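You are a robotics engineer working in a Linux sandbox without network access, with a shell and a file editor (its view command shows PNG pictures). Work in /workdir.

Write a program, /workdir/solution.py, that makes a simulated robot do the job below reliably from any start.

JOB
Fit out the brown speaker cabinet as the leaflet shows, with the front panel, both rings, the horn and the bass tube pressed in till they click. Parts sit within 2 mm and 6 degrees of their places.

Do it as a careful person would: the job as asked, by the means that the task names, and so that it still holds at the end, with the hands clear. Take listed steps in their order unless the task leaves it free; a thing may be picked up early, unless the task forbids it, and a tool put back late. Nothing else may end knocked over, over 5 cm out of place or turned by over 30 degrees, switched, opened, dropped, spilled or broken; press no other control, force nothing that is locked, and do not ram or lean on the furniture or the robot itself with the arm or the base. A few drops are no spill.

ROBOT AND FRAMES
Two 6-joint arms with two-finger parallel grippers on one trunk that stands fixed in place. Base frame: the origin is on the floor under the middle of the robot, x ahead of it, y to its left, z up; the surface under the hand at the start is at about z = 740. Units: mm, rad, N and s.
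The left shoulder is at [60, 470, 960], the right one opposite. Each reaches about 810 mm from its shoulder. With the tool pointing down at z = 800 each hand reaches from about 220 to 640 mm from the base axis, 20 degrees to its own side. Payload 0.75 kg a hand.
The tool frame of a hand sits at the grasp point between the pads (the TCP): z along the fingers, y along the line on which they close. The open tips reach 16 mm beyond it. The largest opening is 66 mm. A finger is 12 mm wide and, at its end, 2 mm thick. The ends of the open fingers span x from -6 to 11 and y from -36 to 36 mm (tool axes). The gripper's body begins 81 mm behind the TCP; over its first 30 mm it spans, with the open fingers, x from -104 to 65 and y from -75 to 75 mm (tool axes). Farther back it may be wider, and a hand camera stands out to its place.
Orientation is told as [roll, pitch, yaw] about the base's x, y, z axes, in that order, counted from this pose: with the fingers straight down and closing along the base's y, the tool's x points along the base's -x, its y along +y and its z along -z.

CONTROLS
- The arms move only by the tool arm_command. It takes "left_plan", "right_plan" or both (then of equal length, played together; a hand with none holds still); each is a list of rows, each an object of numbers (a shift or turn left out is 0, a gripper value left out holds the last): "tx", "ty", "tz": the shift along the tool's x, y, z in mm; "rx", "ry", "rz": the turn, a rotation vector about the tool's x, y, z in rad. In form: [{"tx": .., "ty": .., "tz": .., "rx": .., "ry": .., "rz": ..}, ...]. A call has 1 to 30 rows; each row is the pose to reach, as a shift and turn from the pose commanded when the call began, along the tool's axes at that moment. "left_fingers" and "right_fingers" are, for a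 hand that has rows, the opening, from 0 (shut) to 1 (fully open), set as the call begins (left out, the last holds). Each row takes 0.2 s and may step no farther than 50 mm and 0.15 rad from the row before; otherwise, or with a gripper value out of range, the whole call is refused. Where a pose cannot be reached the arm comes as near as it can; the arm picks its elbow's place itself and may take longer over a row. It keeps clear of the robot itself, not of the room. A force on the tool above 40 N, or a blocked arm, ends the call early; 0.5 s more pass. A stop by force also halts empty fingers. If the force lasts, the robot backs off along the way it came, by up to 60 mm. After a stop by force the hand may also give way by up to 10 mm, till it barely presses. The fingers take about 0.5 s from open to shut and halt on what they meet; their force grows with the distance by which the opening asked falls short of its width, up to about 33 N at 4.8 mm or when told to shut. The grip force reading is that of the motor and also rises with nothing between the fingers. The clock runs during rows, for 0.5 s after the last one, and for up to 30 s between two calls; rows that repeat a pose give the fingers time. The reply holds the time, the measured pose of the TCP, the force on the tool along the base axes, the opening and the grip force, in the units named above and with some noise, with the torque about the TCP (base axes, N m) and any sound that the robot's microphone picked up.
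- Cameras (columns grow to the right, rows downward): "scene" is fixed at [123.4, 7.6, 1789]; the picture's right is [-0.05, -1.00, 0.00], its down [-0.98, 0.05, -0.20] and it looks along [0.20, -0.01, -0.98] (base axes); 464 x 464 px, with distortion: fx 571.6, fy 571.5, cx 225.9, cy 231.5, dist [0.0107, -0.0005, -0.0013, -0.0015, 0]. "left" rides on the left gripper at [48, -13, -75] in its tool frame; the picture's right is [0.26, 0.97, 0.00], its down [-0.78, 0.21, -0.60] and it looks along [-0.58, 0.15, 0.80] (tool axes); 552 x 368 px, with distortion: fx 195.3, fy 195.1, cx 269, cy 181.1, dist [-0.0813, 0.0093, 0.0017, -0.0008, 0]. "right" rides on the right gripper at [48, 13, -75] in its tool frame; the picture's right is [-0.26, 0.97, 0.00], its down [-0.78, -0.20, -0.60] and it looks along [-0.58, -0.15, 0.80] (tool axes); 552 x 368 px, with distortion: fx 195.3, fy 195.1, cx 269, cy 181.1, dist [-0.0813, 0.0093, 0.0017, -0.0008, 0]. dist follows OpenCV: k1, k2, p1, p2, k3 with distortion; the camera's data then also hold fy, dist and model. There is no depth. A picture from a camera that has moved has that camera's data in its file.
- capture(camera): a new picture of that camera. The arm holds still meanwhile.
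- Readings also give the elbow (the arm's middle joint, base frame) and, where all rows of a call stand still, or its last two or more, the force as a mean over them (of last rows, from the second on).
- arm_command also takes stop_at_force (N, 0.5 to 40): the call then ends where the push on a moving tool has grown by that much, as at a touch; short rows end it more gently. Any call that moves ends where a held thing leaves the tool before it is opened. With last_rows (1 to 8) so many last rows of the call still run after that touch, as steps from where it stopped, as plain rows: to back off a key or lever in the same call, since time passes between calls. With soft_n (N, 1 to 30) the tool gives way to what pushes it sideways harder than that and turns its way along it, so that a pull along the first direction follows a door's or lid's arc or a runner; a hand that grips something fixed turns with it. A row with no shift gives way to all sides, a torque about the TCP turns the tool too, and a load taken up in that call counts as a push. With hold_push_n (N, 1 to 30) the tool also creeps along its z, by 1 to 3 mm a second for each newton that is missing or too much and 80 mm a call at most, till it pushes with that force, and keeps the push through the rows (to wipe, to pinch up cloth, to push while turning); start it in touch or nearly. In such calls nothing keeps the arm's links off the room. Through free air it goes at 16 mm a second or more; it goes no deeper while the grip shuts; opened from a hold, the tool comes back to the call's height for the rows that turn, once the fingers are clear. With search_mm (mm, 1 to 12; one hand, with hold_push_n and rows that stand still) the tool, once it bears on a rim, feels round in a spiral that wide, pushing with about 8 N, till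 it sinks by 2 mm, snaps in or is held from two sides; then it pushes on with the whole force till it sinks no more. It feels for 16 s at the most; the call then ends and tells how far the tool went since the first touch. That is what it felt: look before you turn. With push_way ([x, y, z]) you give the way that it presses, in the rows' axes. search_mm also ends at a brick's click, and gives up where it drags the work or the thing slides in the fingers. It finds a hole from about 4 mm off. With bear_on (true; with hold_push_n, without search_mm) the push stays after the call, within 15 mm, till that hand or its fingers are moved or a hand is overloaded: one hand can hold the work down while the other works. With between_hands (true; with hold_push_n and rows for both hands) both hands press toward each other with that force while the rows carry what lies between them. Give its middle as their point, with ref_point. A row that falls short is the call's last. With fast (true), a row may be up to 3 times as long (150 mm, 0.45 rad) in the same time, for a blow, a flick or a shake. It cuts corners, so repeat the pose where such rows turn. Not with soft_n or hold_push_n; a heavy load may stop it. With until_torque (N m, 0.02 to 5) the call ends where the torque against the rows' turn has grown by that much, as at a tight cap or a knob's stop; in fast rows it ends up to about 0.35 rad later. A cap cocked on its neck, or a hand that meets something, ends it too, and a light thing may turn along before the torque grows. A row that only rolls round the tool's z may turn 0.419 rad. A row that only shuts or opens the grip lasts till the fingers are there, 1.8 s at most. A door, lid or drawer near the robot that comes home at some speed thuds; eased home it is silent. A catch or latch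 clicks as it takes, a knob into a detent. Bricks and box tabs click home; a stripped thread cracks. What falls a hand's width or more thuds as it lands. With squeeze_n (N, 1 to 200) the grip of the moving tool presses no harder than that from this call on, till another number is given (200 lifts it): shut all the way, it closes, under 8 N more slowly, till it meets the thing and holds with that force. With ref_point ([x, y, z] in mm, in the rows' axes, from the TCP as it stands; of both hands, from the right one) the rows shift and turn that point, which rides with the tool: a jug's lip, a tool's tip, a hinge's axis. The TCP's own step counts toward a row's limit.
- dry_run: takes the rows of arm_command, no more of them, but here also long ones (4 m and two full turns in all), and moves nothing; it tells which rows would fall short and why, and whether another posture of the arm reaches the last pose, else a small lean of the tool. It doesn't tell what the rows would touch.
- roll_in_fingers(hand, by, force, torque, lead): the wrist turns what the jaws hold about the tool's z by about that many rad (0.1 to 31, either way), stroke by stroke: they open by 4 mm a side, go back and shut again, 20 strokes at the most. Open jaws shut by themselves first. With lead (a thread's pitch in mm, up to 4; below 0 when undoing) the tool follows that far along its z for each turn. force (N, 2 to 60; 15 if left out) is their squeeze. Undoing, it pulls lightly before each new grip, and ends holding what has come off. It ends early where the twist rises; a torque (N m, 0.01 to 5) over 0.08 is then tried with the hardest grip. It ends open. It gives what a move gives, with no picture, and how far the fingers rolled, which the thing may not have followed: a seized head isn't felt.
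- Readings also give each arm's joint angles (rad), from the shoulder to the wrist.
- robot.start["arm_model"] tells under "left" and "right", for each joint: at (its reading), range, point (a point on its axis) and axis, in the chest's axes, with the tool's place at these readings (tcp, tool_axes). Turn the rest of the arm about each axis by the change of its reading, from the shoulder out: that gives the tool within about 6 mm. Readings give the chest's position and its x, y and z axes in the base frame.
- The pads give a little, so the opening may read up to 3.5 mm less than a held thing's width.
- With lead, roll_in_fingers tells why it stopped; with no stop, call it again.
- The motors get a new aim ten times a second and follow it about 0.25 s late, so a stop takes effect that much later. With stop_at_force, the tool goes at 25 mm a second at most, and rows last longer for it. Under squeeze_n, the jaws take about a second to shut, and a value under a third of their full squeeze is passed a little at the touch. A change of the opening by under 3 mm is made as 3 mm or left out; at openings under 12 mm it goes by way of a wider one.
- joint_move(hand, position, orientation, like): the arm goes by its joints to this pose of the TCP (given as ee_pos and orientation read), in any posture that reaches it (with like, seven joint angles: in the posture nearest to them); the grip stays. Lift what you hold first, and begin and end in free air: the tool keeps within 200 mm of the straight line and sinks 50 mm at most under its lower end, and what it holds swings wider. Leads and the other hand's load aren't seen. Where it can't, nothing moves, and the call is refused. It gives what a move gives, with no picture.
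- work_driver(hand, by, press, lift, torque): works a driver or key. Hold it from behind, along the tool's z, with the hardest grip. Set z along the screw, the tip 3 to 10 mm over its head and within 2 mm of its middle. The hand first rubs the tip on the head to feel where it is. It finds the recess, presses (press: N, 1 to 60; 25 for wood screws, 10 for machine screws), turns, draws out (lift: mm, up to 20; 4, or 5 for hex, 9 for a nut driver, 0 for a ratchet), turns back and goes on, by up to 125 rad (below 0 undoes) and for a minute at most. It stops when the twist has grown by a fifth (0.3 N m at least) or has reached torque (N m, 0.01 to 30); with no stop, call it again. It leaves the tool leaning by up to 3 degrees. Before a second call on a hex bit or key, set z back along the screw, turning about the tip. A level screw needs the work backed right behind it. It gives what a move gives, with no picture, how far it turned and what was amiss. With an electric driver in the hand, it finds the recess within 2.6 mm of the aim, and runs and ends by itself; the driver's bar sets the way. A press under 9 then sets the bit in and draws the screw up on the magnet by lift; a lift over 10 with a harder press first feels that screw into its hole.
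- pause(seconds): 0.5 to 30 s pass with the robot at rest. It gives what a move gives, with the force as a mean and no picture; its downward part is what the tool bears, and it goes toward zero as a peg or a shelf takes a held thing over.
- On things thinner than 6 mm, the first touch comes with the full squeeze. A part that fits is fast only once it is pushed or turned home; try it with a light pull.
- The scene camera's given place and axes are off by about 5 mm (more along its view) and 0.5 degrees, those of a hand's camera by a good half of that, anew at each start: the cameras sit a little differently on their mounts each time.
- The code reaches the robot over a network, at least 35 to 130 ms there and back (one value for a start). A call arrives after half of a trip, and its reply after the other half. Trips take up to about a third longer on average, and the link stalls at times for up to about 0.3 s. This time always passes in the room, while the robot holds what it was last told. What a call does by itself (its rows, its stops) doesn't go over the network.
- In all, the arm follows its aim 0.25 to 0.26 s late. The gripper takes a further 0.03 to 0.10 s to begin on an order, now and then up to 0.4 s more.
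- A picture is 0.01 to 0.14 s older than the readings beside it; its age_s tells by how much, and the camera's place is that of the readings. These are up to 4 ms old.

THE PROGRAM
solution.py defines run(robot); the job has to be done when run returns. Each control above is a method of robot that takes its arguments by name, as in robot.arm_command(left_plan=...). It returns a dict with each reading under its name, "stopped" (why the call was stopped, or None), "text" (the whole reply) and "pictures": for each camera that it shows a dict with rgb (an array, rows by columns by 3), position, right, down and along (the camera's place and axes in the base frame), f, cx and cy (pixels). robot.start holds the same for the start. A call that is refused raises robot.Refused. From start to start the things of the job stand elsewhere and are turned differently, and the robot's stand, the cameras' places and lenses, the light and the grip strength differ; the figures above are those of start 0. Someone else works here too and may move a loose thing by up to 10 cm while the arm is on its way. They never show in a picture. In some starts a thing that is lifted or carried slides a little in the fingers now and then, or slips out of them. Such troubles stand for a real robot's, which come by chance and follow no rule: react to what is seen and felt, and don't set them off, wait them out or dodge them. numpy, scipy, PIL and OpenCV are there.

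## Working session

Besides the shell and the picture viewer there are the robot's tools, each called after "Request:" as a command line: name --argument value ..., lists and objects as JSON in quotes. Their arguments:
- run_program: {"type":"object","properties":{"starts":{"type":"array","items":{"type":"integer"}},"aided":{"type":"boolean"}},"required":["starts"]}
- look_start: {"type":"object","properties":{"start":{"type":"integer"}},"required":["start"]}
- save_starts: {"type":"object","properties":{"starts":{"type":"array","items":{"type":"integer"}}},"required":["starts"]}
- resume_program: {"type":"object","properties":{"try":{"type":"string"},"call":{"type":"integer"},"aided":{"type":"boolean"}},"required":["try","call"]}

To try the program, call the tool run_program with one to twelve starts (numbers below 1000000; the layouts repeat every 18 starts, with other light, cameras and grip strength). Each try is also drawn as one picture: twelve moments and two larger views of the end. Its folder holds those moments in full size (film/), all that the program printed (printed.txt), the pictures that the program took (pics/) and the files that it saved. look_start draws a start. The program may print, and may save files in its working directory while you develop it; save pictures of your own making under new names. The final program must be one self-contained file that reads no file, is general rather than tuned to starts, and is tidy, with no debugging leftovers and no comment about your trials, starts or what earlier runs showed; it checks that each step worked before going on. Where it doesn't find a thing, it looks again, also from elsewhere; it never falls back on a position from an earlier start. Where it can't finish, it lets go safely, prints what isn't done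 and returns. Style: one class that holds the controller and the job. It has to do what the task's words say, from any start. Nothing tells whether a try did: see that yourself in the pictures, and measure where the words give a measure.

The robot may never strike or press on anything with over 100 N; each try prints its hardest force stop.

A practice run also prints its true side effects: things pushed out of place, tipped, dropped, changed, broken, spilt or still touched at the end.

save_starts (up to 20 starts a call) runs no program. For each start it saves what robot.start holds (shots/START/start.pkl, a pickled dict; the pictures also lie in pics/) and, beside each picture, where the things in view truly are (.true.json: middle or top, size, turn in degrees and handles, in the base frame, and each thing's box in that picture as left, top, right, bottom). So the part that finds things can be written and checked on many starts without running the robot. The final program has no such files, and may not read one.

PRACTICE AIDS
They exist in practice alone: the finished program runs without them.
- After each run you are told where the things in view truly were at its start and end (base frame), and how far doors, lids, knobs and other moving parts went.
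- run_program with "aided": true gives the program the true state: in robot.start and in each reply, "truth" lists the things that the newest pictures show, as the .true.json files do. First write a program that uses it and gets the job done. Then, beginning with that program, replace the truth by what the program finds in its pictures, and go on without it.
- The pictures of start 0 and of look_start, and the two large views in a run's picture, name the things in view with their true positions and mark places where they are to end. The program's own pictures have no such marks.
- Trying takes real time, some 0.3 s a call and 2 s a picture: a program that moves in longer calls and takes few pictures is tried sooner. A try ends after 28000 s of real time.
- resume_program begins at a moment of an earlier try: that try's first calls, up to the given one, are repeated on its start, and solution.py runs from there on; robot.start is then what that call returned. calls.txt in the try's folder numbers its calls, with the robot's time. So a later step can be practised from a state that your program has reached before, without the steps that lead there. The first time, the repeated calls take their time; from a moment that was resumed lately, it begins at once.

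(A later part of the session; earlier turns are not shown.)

```bash
cd /workdir; ls; ls src dev; wc -l src/*; cat src/10_geometry.py
```

```text
dev
pics
runs
shots
solution.py
src
start0
tmp
dev:
__pycache__
build.sh
dbg.py
fit0.py
job.py
lib0.py
meas.py
mo.py
pfit.py
plot.py
sfm.py
vis0.py

src:
10_geometry.py
15_hand.py
20_things.py
30_vision.py
35_calibration.py
40_motion.py
50_sight.py
  286 src/10_geometry.py
   36 src/15_hand.py
  137 src/20_things.py
  212 src/30_vision.py
   68 src/35_calibration.py
  189 src/40_motion.py
   46 src/50_sight.py
  974 total
"""Fit out the slim speaker cabinet as its leaflet shows.

Every thing is known by its shape.  The cameras find it by laying that shape's
edges and colours over the picture, and the cabinet and the fingertips serve as
the marks against which the arms are calibrated.  A part goes to its place in
one carry where an arm can do that, else by way of a free spot on the table.
Lengths are in mm and angles in rad; a pose is a 4 x 4 matrix.
"""
from functools import cache
from itertools import product
from types import SimpleNamespace as Record

import cv2
import numpy as np
from numpy.linalg import inv, norm
from scipy.optimize import least_squares
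from scipy.spatial import ConvexHull
from scipy.spatial.transform import Rotation

# ---------------------------------------------------------------- poses

X, Y, Z = np.eye(3)
DEGREE = np.pi / 180
TABLE = 740.0
CLUTTER = 40.0
AMPLE = 25.0


def unit(vector):
    return vector / norm(vector, axis=-1, keepdims=True)


def turn(vector):
    return Rotation.from_rotvec(vector).as_matrix()


def turn_vector(axes):
    return Rotation.from_matrix(axes).as_rotvec()


def turn_y(angle):
    cos, sin = np.cos(angle), np.sin(angle)
    return np.array([[cos, 0, sin], [0, 1, 0], [-sin, 0, cos]])


def turn_z(angle):
    cos, sin = np.cos(angle), np.sin(angle)
    return np.array([[cos, -sin, 0], [sin, cos, 0], [0, 0, 1]])


def frame(place=(0, 0, 0), axes=np.eye(3)):
    pose = np.eye(4)
    pose[:3, :3], pose[:3, 3] = axes, place
    return pose


def carry(pose, points):
    return points @ pose[:3, :3].T + pose[:3, 3]


def shifted(pose, shift):
    return frame(pose[:3, 3] + shift, pose[:3, :3])


def nudged(pose, step):
    """The pose after a step: a shift, and a turn about its own origin."""
    return frame(pose[:3, 3] + step[:3], turn(step[3:]) @ pose[:3, :3])


def step_between(first, second):
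    return np.r_[second[:3, 3] - first[:3, 3], turn_vector(second[:3, :3] @ first[:3, :3].T)]


def heading(pose):
    return np.arctan2(pose[1, 0], pose[0, 0])


def spread(shifts, degrees, axes=np.eye(3)):
    """How far a pose may be off: six steps of one standard deviation, as columns."""
    return np.kron(np.eye(2), axes) * np.r_[shifts, np.multiply(degrees, DEGREE)]


# ---------------------------------------------------------------- the arms

LINK, ELBOW_OFFSET, WRIST_TO_TCP, WRIST_REACH = 300.0, 59.55, 199.75, 594.0
JOINT_LOW = np.array([-2.9, -1.7, 0.58, -2.6, 0.25, -2.95])
JOINT_HIGH = np.array([2.9, 1.18, 2.9, 2.6, 2.1, 2.95])
JOINT_PLAY = np.array([5, 11, 8, 2, 2, 4]) * 1e-3
JOINT_STIFFNESS = np.array([280, 275, 250, 80, 90, 50]) * 1e3
STRAIGHT_DOWN = np.diag([-1.0, 1, -1])
FULL_OPENING = 66.0
STAND_CORNER = np.array([165, 0, 950])

# What calibration finds, and how large it may be: the joints' offsets, the camera's seat, the shoulder's place.
RIG_ERRORS = np.r_[np.multiply([1.2, 0.5, 0.5, 2.2, 2.2, 2.2], DEGREE), 4, 4, 4, [0.3 * DEGREE] * 3, 8, 8, 1.5]


def make_rig(hand, errors=0 * RIG_ERRORS):
    """An arm's geometry, with its errors given as shares of their usual sizes."""
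    side, errors = 1 if hand == "right" else -1, errors * RIG_ERRORS
    axes = [[-0.256 * side, -0.776, -0.577], [0.967, -0.205 * side, -0.153 * side], [0, -0.597, 0.802]]
    mount = frame([48, 13 * side, -75], Rotation.from_matrix(axes).as_matrix())
    return Record(mirror=np.array([side, 1, 1, side, 1, side]), offsets=errors[:6],
                  mount=nudged(mount, errors[6:12]), shoulder=[60, -470 * side, 960] + errors[12:])


def chain(rig, joints):
    """The tool's pose at these joint readings, with a point and the axis of each joint."""
    swing, lift, bend, roll, pitch, spin = (joints + rig.offsets) * rig.mirror
    swung = turn_z(swing)
    elbow = rig.shoulder + swung @ turn_y(lift) @ [ELBOW_OFFSET, 0, LINK]
    forearm = swung @ turn_y(lift + bend)
    wrist = elbow + LINK * forearm[:, 2]
    rolled = forearm @ turn_z(roll)
    tool = rolled @ turn_y(pitch) @ turn_z(spin)
    points = np.array([rig.shoulder, rig.shoulder, elbow, wrist, wrist, wrist])
    axes = np.array([Z, swung[:, 1], swung[:, 1], forearm[:, 2], rolled[:, 1], tool[:, 2]])
    return frame(wrist + WRIST_TO_TCP * tool[:, 2], tool), points, axes * rig.mirror[:, None]


def forward(rig, joints):
    return chain(rig, joints)[0]


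def jacobian(rig, joints, point=(0, 0, 0)):
    """How a point that rides with the tool shifts and turns with each joint."""
    tool, points, axes = chain(rig, joints)
    return np.r_[np.cross(axes, carry(tool, np.array(point)) - points).T, axes.T]


def inverse(rig, tool):
    """The joint readings, elbow up, that bring the tool to a pose."""
    wrist = tool[:3, 3] - WRIST_TO_TCP * tool[:3, 2] - rig.shoulder
    upper, crook = np.hypot(LINK, ELBOW_OFFSET), np.arctan2(ELBOW_OFFSET, LINK)
    bend = np.arccos(np.clip((wrist @ wrist - upper**2 - LINK**2) / (2 * upper * LINK), -1, 1))
    swing = np.arctan2(wrist[1], wrist[0])
    lift = np.arctan2(norm(wrist[:2]), wrist[2])
    lift -= np.arctan2(LINK * np.sin(bend), upper + LINK * np.cos(bend))
    rest = (turn_z(swing) @ turn_y(lift + bend)).T @ tool[:3, :3]
    roll, spin = np.arctan2(rest[1, 2], rest[0, 2]), np.arctan2(rest[2, 1], -rest[2, 0])
    pitch = np.arccos(np.clip(rest[2, 2], -1, 1))
    return np.array([swing, lift - crook, bend + crook, roll, pitch, spin]) * rig.mirror - rig.offsets


def joint_margin(rig, joints):
    """How far the joints stay from the ends of their travel."""
    return np.minimum(joints * rig.mirror - JOINT_LOW, JOINT_HIGH - joints * rig.mirror).min()


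def drawn_in(rig, tool, by):
    """The pose moved toward the shoulder by so much, and farther if it is out of reach."""
    wrist = tool[:3, 3] - WRIST_TO_TCP * tool[:3, 2] - rig.shoulder
    out = norm(wrist[:2])
    by = max(min(by, out - 250), out - np.sqrt(max(WRIST_REACH**2 - wrist[2] ** 2, 1)), 0)
    return shifted(tool, -by * unit(wrist * [1, 1, 0]))


def eased(step, pace):
    """Shares of a step, one for each row, that start and stop softly."""
    count = int(1.5 * max(norm(step[:3]) / pace, norm(step[3:]) / 0.12) + 1.9)
    share = np.arange(1, count + 1) / count
    return share**2 * (3 - 2 * share)


def straight_path(rig, start, goal, pace=30):
    step = step_between(start, goal)
    return [inverse(rig, nudged(start, share * step)) for share in eased(step, pace)]


def joint_path(rig, start, goal, pace=38):
    first, last = inverse(rig, start), inverse(rig, goal)
    step = np.r_[goal[:3, 3] - start[:3, 3], np.abs(last - first).max(), 0, 0]
    return [first + share * (last - first) for share in eased(step, pace)]


# ---------------------------------------------------------------- shapes


def block(x, y, z):
    return np.array(list(product(x, y, z)), float)


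def round_points(radius, z, middle=(0, 0), count=24):
    angles = np.arange(count) * 2 * np.pi / count
    return np.c_[radius * np.cos(angles), radius * np.sin(angles), np.full(count, z)] + [*middle, 0]


def drum(radius, z, middle=(0, 0)):
    return np.vstack([round_points(radius, height, middle) for height in z])


def cone(radii, z):
    return np.vstack([round_points(radius, height) for radius, height in zip(radii, z)])


def collar(inner, outer, z):
    """A hollow drum, as a list of convex pieces."""
    rims = [round_points(radius, height, count=16) for radius in (inner * 1.02, outer) for height in z]
    return [np.vstack([rim[[k - 1, k]] for rim in rims]) for k in range(16)]


def line(start, end, pitch=2.0):
    """An edge: rows of a point and the edge's direction there."""
    start, end = np.array(start, float), np.array(end, float)
    count = int(np.clip(norm(end - start) / pitch, 3, 50))
    points = start + (np.arange(count)[:, None] + 1) / (count + 1) * (end - start)
    return np.c_[points, np.tile(unit(end - start), (count, 1))]


def rectangle(x, y, z):
    return [line((x[0], v, z), (x[1], v, z)) for v in y] + [line((u, y[0], z), (u, y[1], z)) for u in x]


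def uprights(x, y, z):
    return [line((u, v, z[0]), (u, v, z[1])) for u, v in product(x, y)]


def box_edges(x, y, z):
    return rectangle(x, y, z[1]) + rectangle(x, y, z[0]) + uprights(x, y, z)


def carry_edge(pose, edge):
    return np.c_[carry(pose, edge[:, :3]), edge[:, 3:] @ pose[:3, :3].T]


def spots(x, y, z, count):
    return block(np.linspace(*x, count[0]), np.linspace(*y, count[1]), [z])


def circle(radius, z, middle=(0, 0)):
    points = round_points(radius, z, middle, int(np.clip(3 * radius, 24, 64)))
    return np.c_[points, unit(np.cross(Z, points - [*middle, 0]))]


def rod(radius, z, middle=(0, 0)):
    """A round wall, whose outline depends on where it is seen from."""
    return block([middle[0]], [middle[1]], z), radius


def shape(solids, edges=(), rods=(), paint=None, turns=1):
    """A thing's convex pieces, the edges that show on it, and spots of known colour.

    It looks the same at so many turns about its z axis; 0 stands for a round thing.
    """
    faces = [np.unique(ConvexHull(solid).equations.round(4), axis=0) for solid in solids]
    corners = np.vstack(solids)
    return Record(planes=np.vstack(faces), starts=np.cumsum([0] + [len(f) for f in faces[:-1]]),
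                  corners=corners[ConvexHull(corners).vertices], edges=list(edges), rods=rods,
                  low=corners.min(0), high=corners.max(0), paint=paint or {}, turns=turns)


def distance(form, points):
    """How far each point lies outside a shape, at the least."""
    heights = points @ form.planes[:, :3].T + form.planes[:, 3]
    return np.maximum.reduceat(heights, form.starts, axis=1).min(1)


def gap(form, pose, points):
    """The least distance from points to a shape, as far as it is less than ample."""
    local = carry(inv(pose), points)
    near = local[((local > form.low - AMPLE) & (local < form.high + AMPLE)).all(1)]
    return distance(form, near).min(initial=AMPLE) if len(near) else AMPLE


def hidden(form, eye, points, margin):
    """Which points have the shape, grown by the margin, between them and the eye."""
    slope = (points - eye) @ form.planes[:, :3].T + 1e-9
    crossing = (margin - form.planes[:, :3] @ eye - form.planes[:, 3]) / slope
    enter = np.maximum.reduceat(np.where(slope < 0, np.maximum(crossing, 0), 0), form.starts, axis=1)
    leave = np.minimum.reduceat(np.where(slope > 0, np.minimum(crossing, 1), 1), form.starts, axis=1)
    return (enter < leave).any(1)


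def outline(form, eye):
    """The shape's edge points for this eye, and the number of the edge that each is on."""
    edges = list(form.edges)
    for (start, end), radius in form.rods:
        across = np.cross(unit(end - start), eye - start)
        cos = min(radius / (norm(across) + 1e-9), 1)
        across = unit(across + 1e-9)
        for sin in (np.sqrt(1 - cos**2), -np.sqrt(1 - cos**2)):
            offset = radius * (cos * np.cross(across, unit(end - start)) + sin * across)
            edges.append(line(start + offset, end + offset, 1.2))
    return np.vstack(edges), np.repeat(np.arange(len(edges)), [len(edge) for edge in edges])
```

```bash
cd /workdir; cat src/15_hand.py src/20_things.py
```

```text
# ---------------------------------------------------------------- the hand


@cache
def finger_shape(opening, hand):
    """Both fingers in the tool frame, with the edges that stand out in the hand's own camera."""
    sections = ((16, -2, 8.3, 0, 2.5), (-18, -14.5, 18.5, 0, 17), (-45, -24, 27, 2, 27),
                (-54, -25, 37, 2, 28), (-72, -26, 37, 2, 28))
    solids, edges = [], []
    for side in (1, -1):
        rims = [block((far, near), (inner, outer), [z]) for z, far, near, inner, outer in sections]
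        marks = [line((-2.06, 0.05, 16), (-24.03, 6.12, -45)), line((-1.6, 0.05, 16.15), (7.9, 0.05, 16.15), 1.2)]
        if (side > 0) == (hand == "right"):
            marks.append(line((8.22, 1.15, 16), (14.48, 17.13, -18), 1.5))
        else:
            marks.append(line((8.34, 0.05, 16), (18.12, 3.43, -18), 1.5))
        solids += [(np.vstack(rims[k:k + 2]) + Y * opening / 2) * [1, side, 1] for k in range(4)]
        edges += [(mark + np.r_[Y * opening / 2, 0, 0, 0]) * np.tile([1, side, 1], 2) for mark in marks]
    return shape(solids, edges)


@cache
def hand_points(opening):
    """Points all over the fingers, and points all over the gripper's body."""
    finger = []
    for z in (*np.arange(16, -20, -2.5), *np.arange(-22, -75, -6)):
        far, near, outer = (np.interp(-z, (-16, 18, 45, 54, 72), sizes) for sizes in
                            ((-3.5, -15, -24, -25, -26), (9, 19, 27, 37, 37), (2.5, 17, 27, 28, 28)))
        finger.append(block(np.linspace(far, near, 5), (opening / 2, opening / 2 + outer), [z]))
    parts = (((-35, 30), (-80, 80), (-81, -130)), ((30, 66), (-30, 30), (-74, -115)),
             ((-110, -35), (-30, 30), (-92, -150)), ((-42, 42), (-42, 42), (-130, -240)))
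    body = [block(*(np.linspace(*span, int(np.ptp(span) / 14) + 2) for span in part)) for part in parts]
    body = [points[((points == points.min(0)) | (points == points.max(0))).any(1)] for points in body]
    return np.vstack(finger + [points * [1, -1, 1] for points in finger]), np.vstack(body)


# ---------------------------------------------------------------- the things

# Brightness, redness and blueness against the table, and how much each varies.
COLOURS = {
    "brown": ((-0.8, 0.45, -0.25), (0.45, 0.2, 0.17)),
    "wood": ((-0.5, 0.27, -0.4), (0.5, 0.1, 0.15)),
    "black": ((-1.1, 0, 0), (0.45, 0.1, 0.1)),
    "grey": ((-0.7, 0, 0.05), (0.35, 0.08, 0.08)),
    "yellow": ((0, 0.2, -0.9), (0.4, 0.12, 0.35)),
    "green": ((-0.5, -0.5, -0.3), (0.4, 0.3, 0.2)),
    "cream": ((0.2, 0.05, -0.3), (0.3, 0.06, 0.12)),
    "red": ((-0.9, 0.9, 0), (0.4, 0.35, 0.15)),
    "silver": ((0.1, 0, 0), (0.35, 0.08, 0.08)),
    "gold": ((0, 0.05, -0.2), (0.5, 0.08, 0.15)),
    "paper": ((0.2, 0.05, 0), (0.3, 0.08, 0.08)),
}

# The cabinet's x axis points to the end marked FOAM; a part's axes are the cabinet's when it is in its place.
RIM, PANEL_TOP = 62.0, 71.0
SLOTS = (-66.0, 35.0)
HOLES = ((-86.0, 12.2), (-37.0, 22.4), (14.0, 13.4), (65.0, 22.4))
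LEAFLET_LEAN, LEAFLET_WIDTH = 16 * DEGREE, 420.0


def cabinet_shape():
    solids = [block((-116, 116), (-38, 38), (0, 8.1)), block((-42.6, 12.9), (-22.6, 22.6), (0, 10))]
    edges = box_edges((-116, 116), (-38, 38), (0.6, RIM)) + rectangle((-110, 110), (-32, 32), RIM)
    edges += rectangle((-108, 108), (-30, 30), RIM - 2) + rectangle((64.7, 78.9), (-20, 20), 8.35)
    edges += rectangle((-103, 103), (-30, 30), 8.1) + rectangle((-42.6, 12.9), (-22.6, 22.6), 10)
    wall = ((6, 0), (6, RIM), (0, RIM), (-2, RIM - 2), (-2, 0))
    for side in (1, -1):
        solids.append(np.array([(u, side * (32 + out), z) for u in (-116, 116) for out, z in wall]))
        solids.append(np.array([(side * (110 + out), v, z) for v in (-38, 38) for out, z in wall]))
        solids.append(block((103 * side, 116 * side), (-31, 31), (0, 55.3)))
        edges.append(line((103 * side, -30, 55.3), (103 * side, 30, 55.3)))
        for slot, end in product(SLOTS, (1, -1)):
            rib = (slot + 3.4 * end, slot + 7.5 * end)
            solids.append(block(rib, (23.9 * side, 31 * side), (0, 52)))
            edges += [line((u, 23.9 * side, 10), (u, 23.9 * side, 48), 4) for u in rib]
    paint = {"brown": spots((-110, 110), (-35, 35), RIM, (11, 2)), "wood": spots((-95, 55), (-14, 14), 10, (6, 3))}
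    return shape(solids, edges, paint=paint)


def leaflet_shape():
    sheet = frame(axes=turn_y(LEAFLET_LEAN) @ [[0, 0, -1], [0, 1, 0], [1, 0, 0]])
    edges = rectangle((5, 306), (-210, 210), 0) + rectangle((30.4, 70.2), (-194.8, -73.6), 0)
    dark = np.array([(36, -90), (64, -90), (37, -142), (63, -142), (36, 30), (48, 0), (60, -35), (225, 125)])
    paint = {"black": np.c_[dark, 0 * dark[:, 0]], "yellow": block((44, 56), (-115, -168), [0]),
             "paper": block((22, 110, 195), (190, 60, -60, -190), [0])}
    return shape([carry(sheet, block((0, 306), (-210, 210), (-3, 0)))], [carry_edge(sheet, edge) for edge in edges],
                 paint={colour: carry(sheet, points) for colour, points in paint.items()})


def stand_shape():
    walls = [block((24 * side + 3.6 * end, 24 * side + 5.4 * end), (-24, 24), (0, 15.6))
             for side, end in product((1, -1), (1, -1))]
    edges = rectangle((-38, 38), (-24, 24), 4.5) + [line((x, -24, 15.5), (x, 24, 15.5)) for x in (-28, -20, 20, 28)]
    return shape([block((-38, 38), (-24, 24), (0, 4.5)), *walls], edges + rectangle((-38, 38), (-24, 24), 0.6),
                 paint={"black": spots((-14, 14), (-18, 18), 4.5, (3, 4))}, turns=2)


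def brace_shape():
    faces, ends = (-2.95, 2.95), (-29.2, 29.2)
    solids = [block(faces, (10 * side, 29.2 * side), (0, 46.8)) for side in (1, -1)]
    solids += [block(faces, ends, z) for z in ((0, 13.4), (33.4, 46.8))]
    holes = [carry_edge(frame((x, 0, 23.4), turn_y(np.pi / 2)), circle(11.2, 0)) for x in faces]
    paint = np.vstack([spots((0, 0), (-25, 25), 46.8, (1, 7)), block(faces, (-20, 20), (20, 40))])
    return shape(solids, box_edges(faces, ends, (0.2, 46.8)) + holes, paint={"wood": paint}, turns=2)


def foam_shape():
    size = (-18.5, 18.5), (-23.55, 23.55), (1.2, 34.7)
    paint = {"cream": spots((-14, 14), (-19, 19), 34.7, (3, 4))}
    return shape([block(*size)], box_edges(*size), paint=paint, turns=2)


def board_shape():
    capacitor, coil = frame((-14, 0, 7.25), turn(X * np.pi / 2)), (8, 0)
    solids = [block((-23.2, 23.2), (-18.2, 18.2), (0, 1)), drum(10.8, (0, 22), coil), drum(11.9, (20.5, 22), coil),
              carry(capacitor, drum(5.05, (-12.9, 12.9)))]
    edges = rectangle((-23.2, 23.2), (-18.25, 18.25), 0.8) + [circle(11.86, 21.9, coil), circle(11.86, 2.3, coil)]
    edges += [carry_edge(capacitor, circle(5.05, end)) for end in (-12.9, 12.9)]
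    rods = [rod(10.8, (4, 19), coil), (carry(capacitor, block([0], [0], (-12.9, 12.9))), 5.05)]
    paint = {"green": block((-20, -5, 8, 20), (-15.5, 15.5), [1]), "yellow": spots((-14, -14), (-9, 9), 12.3, (1, 4)),
             "black": round_points(6, 22, coil, 4)}
    return shape(solids, edges, rods, paint)


def panel_shape():
    size = (-107.45, 107.45), (-29.55, 29.55), (0, 15.65)
    edges = box_edges(*size) + [circle(radius, 15.65, (u, 0)) for u, radius in HOLES]
    return shape([block(*size)], edges, paint={"grey": block((-100, -68, -8, 14, 36, 92), (-23, 23), [15.65])})


def woofer_shape():
    solids = [drum(25.85, (23.4, 24.1)), *collar(21, 25.7, (23.4, 29)), drum(16.1, (0, 11.5)),
              cone((12, 21.5), (11.5, 23.4))]
    edges = [circle(18.55, 28.6), circle(25.9, 29.3), circle(25.85, 23.4), circle(6.75, 24.2), circle(16.15, 0.6)]
    paint = {"yellow": round_points(13, 26.5, count=10), "black": round_points(23, 29.3, count=10)}
    return shape(solids, edges, [rod(16.15, (0.6, 11.5))], paint, turns=0)


def tweeter_shape():
    solids = [drum(15.8, (11.75, 17.5)), drum(12.6, (0, 11.75)), cone((7, 3), (17.5, 22.5))]
    edges = [circle(15.9, 17.5), circle(15.65, 11.75), circle(7.5, 17.5), circle(12.3, 0.6)]
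    paint = {"grey": round_points(12, 17.5, count=10), "gold": round_points(2.5, 22.5, count=3)}
    return shape(solids, edges, paint=paint, turns=0)


def ring_shape():
    edges = [circle(29.25, 10), circle(23.4, 10), circle(29.5, 0.6), circle(23.4, 6.8)]
    return shape(collar(23.4, 29.3, (6.8, 10)) + collar(26.5, 29.3, (0, 6.8)), edges,
                 paint={"silver": round_points(26.3, 10, count=12)}, turns=0)


def horn_shape():
    edges = [circle(19.33, 14), circle(19.33, 0.6), circle(9.3, 8.45), circle(14.95, 14)]
    return shape(collar(15, 19.3, (0, 14)) + collar(9.3, 15, (8, 8.4)), edges, [rod(19.33, (0.6, 14))],
                 {"red": round_points(16.5, 14, count=12)}, turns=0)


def tube_shape():
    solids = [drum(15.85, (36.3, 43.9)), drum(11.55, (2.9, 36.3)), cone((9.75, 11.55), (0, 2.9))]
    edges = [circle(15.85, 43.9), circle(15.85, 36.3), circle(9.75, 0), circle(11.55, 2.9)]
    paint = np.vstack([round_points(11.55, z, count=7) for z in (8, 19, 30)] + [round_points(12, 43.9, count=5)])
    return shape(solids, edges, [rod(11.55, (2.9, 36.3)), rod(15.85, (36.3, 43.9))], {"black": paint}, turns=0)


FORMS = {"cabinet": cabinet_shape(), "leaflet": leaflet_shape(), "stand": stand_shape(), "brace": brace_shape(),
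         "foam": foam_shape(), "board": board_shape(), "panel": panel_shape(), "woofer": woofer_shape(),
         "tweeter": tweeter_shape(), "ring": ring_shape(), "horn": horn_shape(), "tube": tube_shape()}


def thing(name):
    return Record(name=name, form=FORMS[name], pose=None)
```

```bash
cd /workdir; cat src/30_vision.py src/35_calibration.py
```

```text
# ---------------------------------------------------------------- seeing

WAYS = 8


def make_view(picture, camera, blockers=()):
    """A picture, taken from the camera's pose, with its edges sorted by direction."""
    image = cv2.GaussianBlur(picture["rgb"].astype(np.float32), (0, 0), 0.6)
    pale = image[(np.ptp(image, axis=2) < 0.25 * image.max(2)) & (image.min(2) > 70)]
    white = np.median(pale, axis=0) if len(pale) > 500 else np.full(3, 150.0)
    image = (image * (150 / white)).astype(np.float32)
    slopes = np.stack([cv2.Sobel(np.sqrt(image + 10), cv2.CV_32F, 1 - k, k) for k in (0, 1)])
    strongest = (slopes**2).sum(0).argmax(2)[None, :, :, None]
    across, down = np.take_along_axis(slopes, strongest, axis=3)[..., 0] * 100
    edges = cv2.Canny(across.astype(np.int16), down.astype(np.int16), 110, 190, L2gradient=True) > 0
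    ways = np.arctan2(down, across) % np.pi * WAYS / np.pi
    near = [edges & (np.abs((ways - k + WAYS / 2) % WAYS - WAYS / 2) < 0.9) for k in range(WAYS)]
    gaps = np.stack([cv2.distanceTransform((~mask).astype(np.uint8), cv2.DIST_L2, 3) for mask in near])
    red, green, blue = np.moveaxis(np.log((image + 12) / 162), 2, 0)
    return Record(image=image, gaps=np.minimum(gaps, 99), tones=np.dstack([green, red - green, blue - green]),
                  lens=[picture[key] for key in ("f", "fy", "cx", "cy")], distortion=picture["dist"],
                  camera=camera, blockers=list(blockers))


def project(view, points):
    """Where points fall in the picture, and which of them are inside it."""
    local = (points - view.camera[:3, 3]) @ view.camera[:3, :3]
    depth = np.maximum(local[..., 2], 1)
    x, y = local[..., 0] / depth, local[..., 1] / depth
    k1, k2, p1, p2, k3 = view.distortion
    fx, fy, cx, cy = view.lens
    square = np.minimum(x * x + y * y, 6)
    radial = 1 + square * (k1 + square * (k2 + square * k3))
    column = fx * (x * radial + 2 * p1 * x * y + p2 * (square + 2 * x * x)) + cx
    row = fy * (y * radial + 2 * p2 * x * y + p1 * (square + 2 * y * y)) + cy
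    height, width = view.image.shape[:2]
    inside = (depth > 15) & (column > 3) & (column < width - 4) & (row > 3) & (row < height - 4)
    return np.stack([column, row], -1), inside


def project_edges(view, points, directions):
    """As project, and with each edge's unit normal in the picture."""
    pixels, inside = project(view, points)
    along = project(view, points + 0.2 * directions)[0] - pixels
    return pixels, inside, unit(along[..., ::-1] * [-1, 1] + 1e-9)


def in_sight(view, form, pose, points, others):
    """Which of a shape's points the camera sees, past the shape itself and past other things."""
    eye, places = view.camera[:3, 3], carry(pose, points)
    seen = project(view, places)[1] & ~hidden(form, carry(inv(pose), eye), points, -0.35)
    for other, other_pose in [*view.blockers, *others]:
        into = inv(other_pose)
        seen[seen] = ~hidden(other, carry(into, eye), carry(into, places[seen]), 1.2)
    return seen


def features(view, form, pose, others):
    """The edge points and the coloured spots of a shape that are in sight and tell something."""
    edges, numbers = outline(form, carry(inv(pose), view.camera[:3, 3]))
    seen = in_sight(view, form, pose, edges[:, :3], others)
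    edges, numbers = edges[seen], numbers[seen]
    pixels, _, normals = project_edges(view, carry(pose, edges[:, :3]), edges[:, 3:] @ pose[:3, :3].T)
    apart = pixels[:, None] - pixels
    crowded = (norm(apart, axis=2) < 5) & (np.abs((apart * normals).sum(2)) < 1.8)
    crowded &= (numbers[:, None] > numbers) & (np.abs(normals @ normals.T) > 0.8)
    paint = {colour: spots[in_sight(view, form, pose, spots, others)] for colour, spots in form.paint.items()}
    return edges[~crowded.any(1)], {colour: spots for colour, spots in paint.items() if len(spots)}


def likeness(tones, colour):
    middle, width = COLOURS[colour]
    return 1 / (1 + (((tones - middle) / width) ** 2).sum(-1) ** 2 / 25)


def lookup(pixels, inside):
    return tuple(np.where(inside, pixels[..., k] + 0.5, 0).astype(int) for k in (1, 0))


def colour_match(view, paint, axes, places):
    """For each of many poses, how well the picture has the paint's colours: 0 to 1."""
    shares, weights = [np.ones(len(places))], [1e-6]
    for colour, spots in paint.items():
        pixels, inside = project(view, spots @ axes.transpose(0, 2, 1) + places[:, None])
        shares.append((likeness(view.tones[lookup(pixels, inside)], colour) * inside).mean(1))
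        weights.append(np.sqrt(len(spots)))
    return np.average(shares, axis=0, weights=weights)


def edge_match(view, edges, axes, places, slack):
    """For each of many poses, the share of the edges that the picture has within the slack."""
    axes = axes.transpose(0, 2, 1)
    pixels, inside, normals = project_edges(view, edges[:, :3] @ axes + places[:, None], edges[:, 3:] @ axes)
    ways = np.round(np.arctan2(normals[..., 1], normals[..., 0]) * WAYS / np.pi).astype(int) % WAYS
    return (inside / (1 + (view.gaps[(ways, *lookup(pixels, inside))] / slack) ** 2)).mean(1)


def edge_offsets(view, pixels, normals, reach):
    """How far along each normal the picture's edge lies, and whether there is one."""
    offsets = np.arange(-reach - 1, reach + 1.01, 0.5)
    profile = 0
    for aside in (-1, 0, 1):
        where = pixels + aside * normals[:, ::-1] * [-1, 1]
        where = (where[:, None] + offsets[:, None] * normals[:, None]).astype(np.float32)
        profile += cv2.remap(view.image, where, None, cv2.INTER_CUBIC, borderMode=cv2.BORDER_REPLICATE) / 3
    slope = norm(profile[:, 2:] - profile[:, :-2], axis=2)
    before, here, after, offsets = slope[:, :-2], slope[:, 1:-1], slope[:, 2:], offsets[2:-2]
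    peaks = np.where((here >= before) & (here > after), here, 0)
    best = np.arange(len(pixels)), (np.sqrt(peaks) * np.exp(-0.5 * (offsets / reach) ** 2)).argmax(1)
    bulge = np.minimum((before - 2 * here + after)[best], -1e-6)
    return offsets[best[1]] + np.clip(0.25 * (before - after)[best] / bulge, -0.5, 0.5), peaks[best] > 5


def fit(view, form, guess, doubt, others=(), start=None):
    """Pull a shape's edges onto the picture's.  Gives None where too little of it is in sight."""
    free = np.zeros(doubt.shape[1]) if start is None else start
    pose = nudged(guess, doubt @ free)
    edges, paint = features(view, form, pose, others)
    if len(edges) < 12:
        return None
    for reach in (2.5, 2, 1.5, 1.5):
        points = carry(pose, edges[:, :3])
        pixels, _, normals = project_edges(view, points, edges[:, 3:] @ pose[:3, :3].T)
        offsets, found = edge_offsets(view, pixels, normals, reach)
        pull = np.stack([((project(view, points + 0.05 * axis)[0] - pixels) * normals).sum(1) / 0.05
                         for axis in (X, Y, Z)], 1)
        slopes = np.c_[pull, np.cross(points - pose[:3, 3], pull)] @ doubt
        change = np.zeros(len(free))
        for _ in range(5):
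            misses = offsets - slopes @ change
            weighted = slopes.T * (found / (1 + (misses / (0.4 * reach)) ** 2) ** 2 / 0.6**2)
            certainty = weighted @ slopes + np.eye(len(free))
            change = np.linalg.solve(certainty, weighted @ offsets - free)
        free = free + change
        pose = nudged(guess, doubt @ free)
    on_edge = np.mean(found / (1 + (misses / 0.7) ** 4))
    colour = colour_match(view, paint, pose[None, :3, :3], pose[None, :3, 3])[0]
    return Record(pose=pose, quality=on_edge * (0.3 + 0.7 * colour), count=len(edges), surprise=norm(free),
                  covariance=doubt @ inv(certainty) @ doubt.T, on_edge=on_edge, colour=colour)


def thinned(rows, count):
    return rows[:: -(-len(rows) // count)]


def find(view, form, guess, doubt, others=()):
    """Search around a guess for a shape, coarse to fine, and fit the best few candidates."""
    edges, paint = features(view, form, guess, others)
    if len(edges) < 12:
        return None
    edges, paint = thinned(edges, 120), {colour: thinned(spots, 16) for colour, spots in paint.items()}
    pixels = project(view, carry(guess, edges[:, :3]))[0]
    moved = [project(view, carry(nudged(guess, step), edges[:, :3]))[0] - pixels for step in doubt.T]
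    size = np.sqrt((np.array(moved) ** 2).sum((0, 2)).mean())
    chance = np.random.default_rng(0)
    best = np.zeros((1, doubt.shape[1]))
    for scale, count in ((1.3, 2000), (0.3, 900), (0.1, 600)):
        if size * scale < 0.7:
            break
        tried = np.vstack([best, best[np.arange(count) % len(best)] + scale * chance.normal(size=(count, len(best.T)))])
        steps = tried @ doubt.T
        axes, places = turn(steps[:, 3:]) @ guess[:3, :3], guess[:3, 3] + steps[:, :3]
        score = edge_match(view, edges, axes, places, 0.8 + 0.15 * size * scale)
        score *= (0.3 + 0.7 * colour_match(view, paint, axes, places)) / (1 + 0.004 * (tried**2).sum(1))
        best = tried[np.argsort(-score)[:30]]
    starts = []
    for start in [*best, 0 * best[0]]:
        if all(norm(np.tensordot(start - other, moved, 1), axis=1).mean() > 1.5 for other in starts):
            starts.append(start)
    fits = [fit(view, form, guess, doubt, others, start) for start in starts[:4] + starts[4:][-1:]]
    return max(filter(None, fits), key=lambda found: found.quality - 0.003 * found.surprise**2, default=None)


def search(view, form, rest, area, others=(), count=5):
    """Search an area of the table for a shape that rests so.  Gives the likely places, fitted, the best first."""
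    above = carry(inv(rest), 1000 * Z)
    edges = outline(form, above)[0]
    edges = thinned(edges[~hidden(form, above, edges[:, :3], -0.35)], 70)
    paint = {colour: spots[~hidden(form, above, spots, -0.35)] for colour, spots in form.paint.items()}
    paint = {colour: thinned(spots, 12) for colour, spots in paint.items() if len(spots)}
    colour, spots = next(iter(paint.items()))
    spots = carry(rest, spots)
    cells = np.stack(np.meshgrid(*(np.arange(*span, 2.0) for span in area), TABLE + spots[:, 2].mean()), -1).reshape(-1, 3)
    pixels, inside = project(view, cells)
    odds = inside * likeness(view.tones[lookup(pixels, inside)], colour) ** 2
    if odds.sum() < 1:
        return []
    chance, radius = np.random.default_rng(0), norm(carry(rest, form.corners)[:, :2], axis=1).max()
    turns = form.turns if abs(rest[2, 2]) > 0.9 else 1
    angles = chance.uniform(-np.pi, np.pi, 15000)
    places = cells[chance.choice(len(cells), len(angles), p=odds / odds.sum())]
    places -= (turn(angles[:, None] * Z) @ spots[chance.choice(len(spots), len(angles)), :, None])[..., 0]
    places[:, 2] = TABLE
    for blur in (4, 2.5, 1.5):
        axes = turn(angles[:, None] * Z)
        poses = axes @ rest[:3, :3], places + axes @ rest[:3, 3]
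        slack = 0.6 + blur * view.lens[0] / norm(places - view.camera[:3, 3], axis=1)[:, None]
        order = np.argsort(-edge_match(view, edges, *poses, slack) * (0.15 + colour_match(view, paint, *poses)))
        kinds = np.c_[places[order, :2] / 25, angles[order] * (turns > 0)] // 1
        best = order[np.sort(np.unique(kinds, axis=0, return_index=True)[1])[:60]]
        jitter = chance.normal(size=(60, len(best), 3)) * blur * (np.arange(60) > 0)[:, None, None]
        places, angles = (places[best] + jitter * [1, 1, 0]).reshape(-1, 3), (angles[best] + 1.5 * jitter[..., 2] / radius).ravel()
    guesses = []
    for place, angle in zip(places[:len(best)], angles):
        if len(guesses) < count and all(norm(place - other[:3, 3]) > 15 for other in guesses):
            guesses.append(frame(place, turn_z(angle)))
    doubt = spread([2.5, 2.5, 1], [0.3, 0.3, min(120 / radius, 8)])
    fits = [find(view, form, guess @ frame(axes=turn_z(half)) @ rest, doubt, others)
            for guess in guesses for half in (0, np.pi)[:1 + (turns == 1)]]
    return sorted(filter(None, fits), key=lambda found: -found.quality)


# ---------------------------------------------------------------- calibration


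def expected(hand, errors, joints, cabinet):
    """The cabinet's pose in the camera's frame at these joint readings; with none, that of the fingers."""
    rig = make_rig(hand, errors)
    return inv(rig.mount) if joints is None else inv(forward(rig, joints) @ rig.mount) @ cabinet


def sensitivity(hand, errors, joints, cabinet):
    pose = expected(hand, errors, joints, cabinet)
    return np.array([step_between(pose, expected(hand, errors + step, joints, cabinet))
                     for step in np.eye(len(errors)) * 0.01]).T / 0.01


def root(covariance):
    sizes, ways = np.linalg.eigh(covariance)
    return ways * np.sqrt(np.maximum(sizes, 0))


def most_telling(hand, poses, cabinet, count):
    """Of many viewpoints, the few that tell most about an arm's errors."""
    rig, gains = make_rig(hand), []
    for pose in poses:
        away = norm(pose[:3, 3] - cabinet[:3, 3]) / 100 + 0.7
        slopes = sensitivity(hand, 0 * RIG_ERRORS, inverse(rig, pose), cabinet)
        slopes /= np.repeat([0.3 * away, 0.1 * DEGREE * away], 3)[:, None]
        gains.append(slopes.T @ slopes)
    certainty, chosen = np.eye(len(RIG_ERRORS)), []
    for _ in range(min(count, len(poses))):
        best = max(set(range(len(poses))) - set(chosen), key=lambda k: np.linalg.slogdet(certainty + gains[k])[1])
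        chosen.append(best)
        certainty = certainty + gains[best]
    return sorted((poses[k] for k in chosen), key=lambda pose: inverse(rig, pose)[5])


def solve_calibration(hand, shots, opening, cabinet):
    """Find fingers and cabinet in each shot and fit the arm's errors to that, with ever narrower searches.

    Gives the arm's geometry and the number of views of the cabinet that agree with it.
    """
    errors, fingers = 0 * RIG_ERRORS, finger_shape(opening, hand)
    unknown, unsteady = np.eye(len(errors)), spread([0.4] * 3, [0.15] * 3) ** 2

    def misses(errors):
        return np.array([weight @ step_between(expected(hand, errors, joints, cabinet), pose)
                         for joints, pose, weight in sightings]).reshape(-1, 6)

    for width in (0.15, 0.03, 0):
        sightings = []
        for shot, form in product(shots, (fingers, FORMS["cabinet"])):
            joints = None if form is fingers else shot.joints
            slopes = sensitivity(hand, errors, joints, cabinet)
            doubt = root(slopes @ unknown @ slopes.T + 9 * unsteady)
            found = find(shot.view, form, expected(hand, errors, joints, cabinet), doubt)
            if found and form is fingers:
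                shot.view.blockers = [(fingers, found.pose)]
            if found and found.quality > 0.4:
                sightings.append((joints, found.pose, inv(root(found.covariance + unsteady))))
        for scale in (20, 6, 3):
            trust = 1 / np.hypot(1, norm(misses(errors), axis=1, keepdims=True) / scale)
            solution = least_squares(lambda errors: np.r_[(trust * misses(errors)).ravel(), errors], errors, max_nfev=4)
            errors = solution.x
        unknown = 4 * inv(solution.jac.T @ solution.jac) + width**2 * np.eye(len(errors))
    agreeing = [norm(miss) < 3.5 for miss, sighting in zip(misses(errors), sightings) if sighting[0] is not None]
    return make_rig(hand, errors), sum(agreeing)
```

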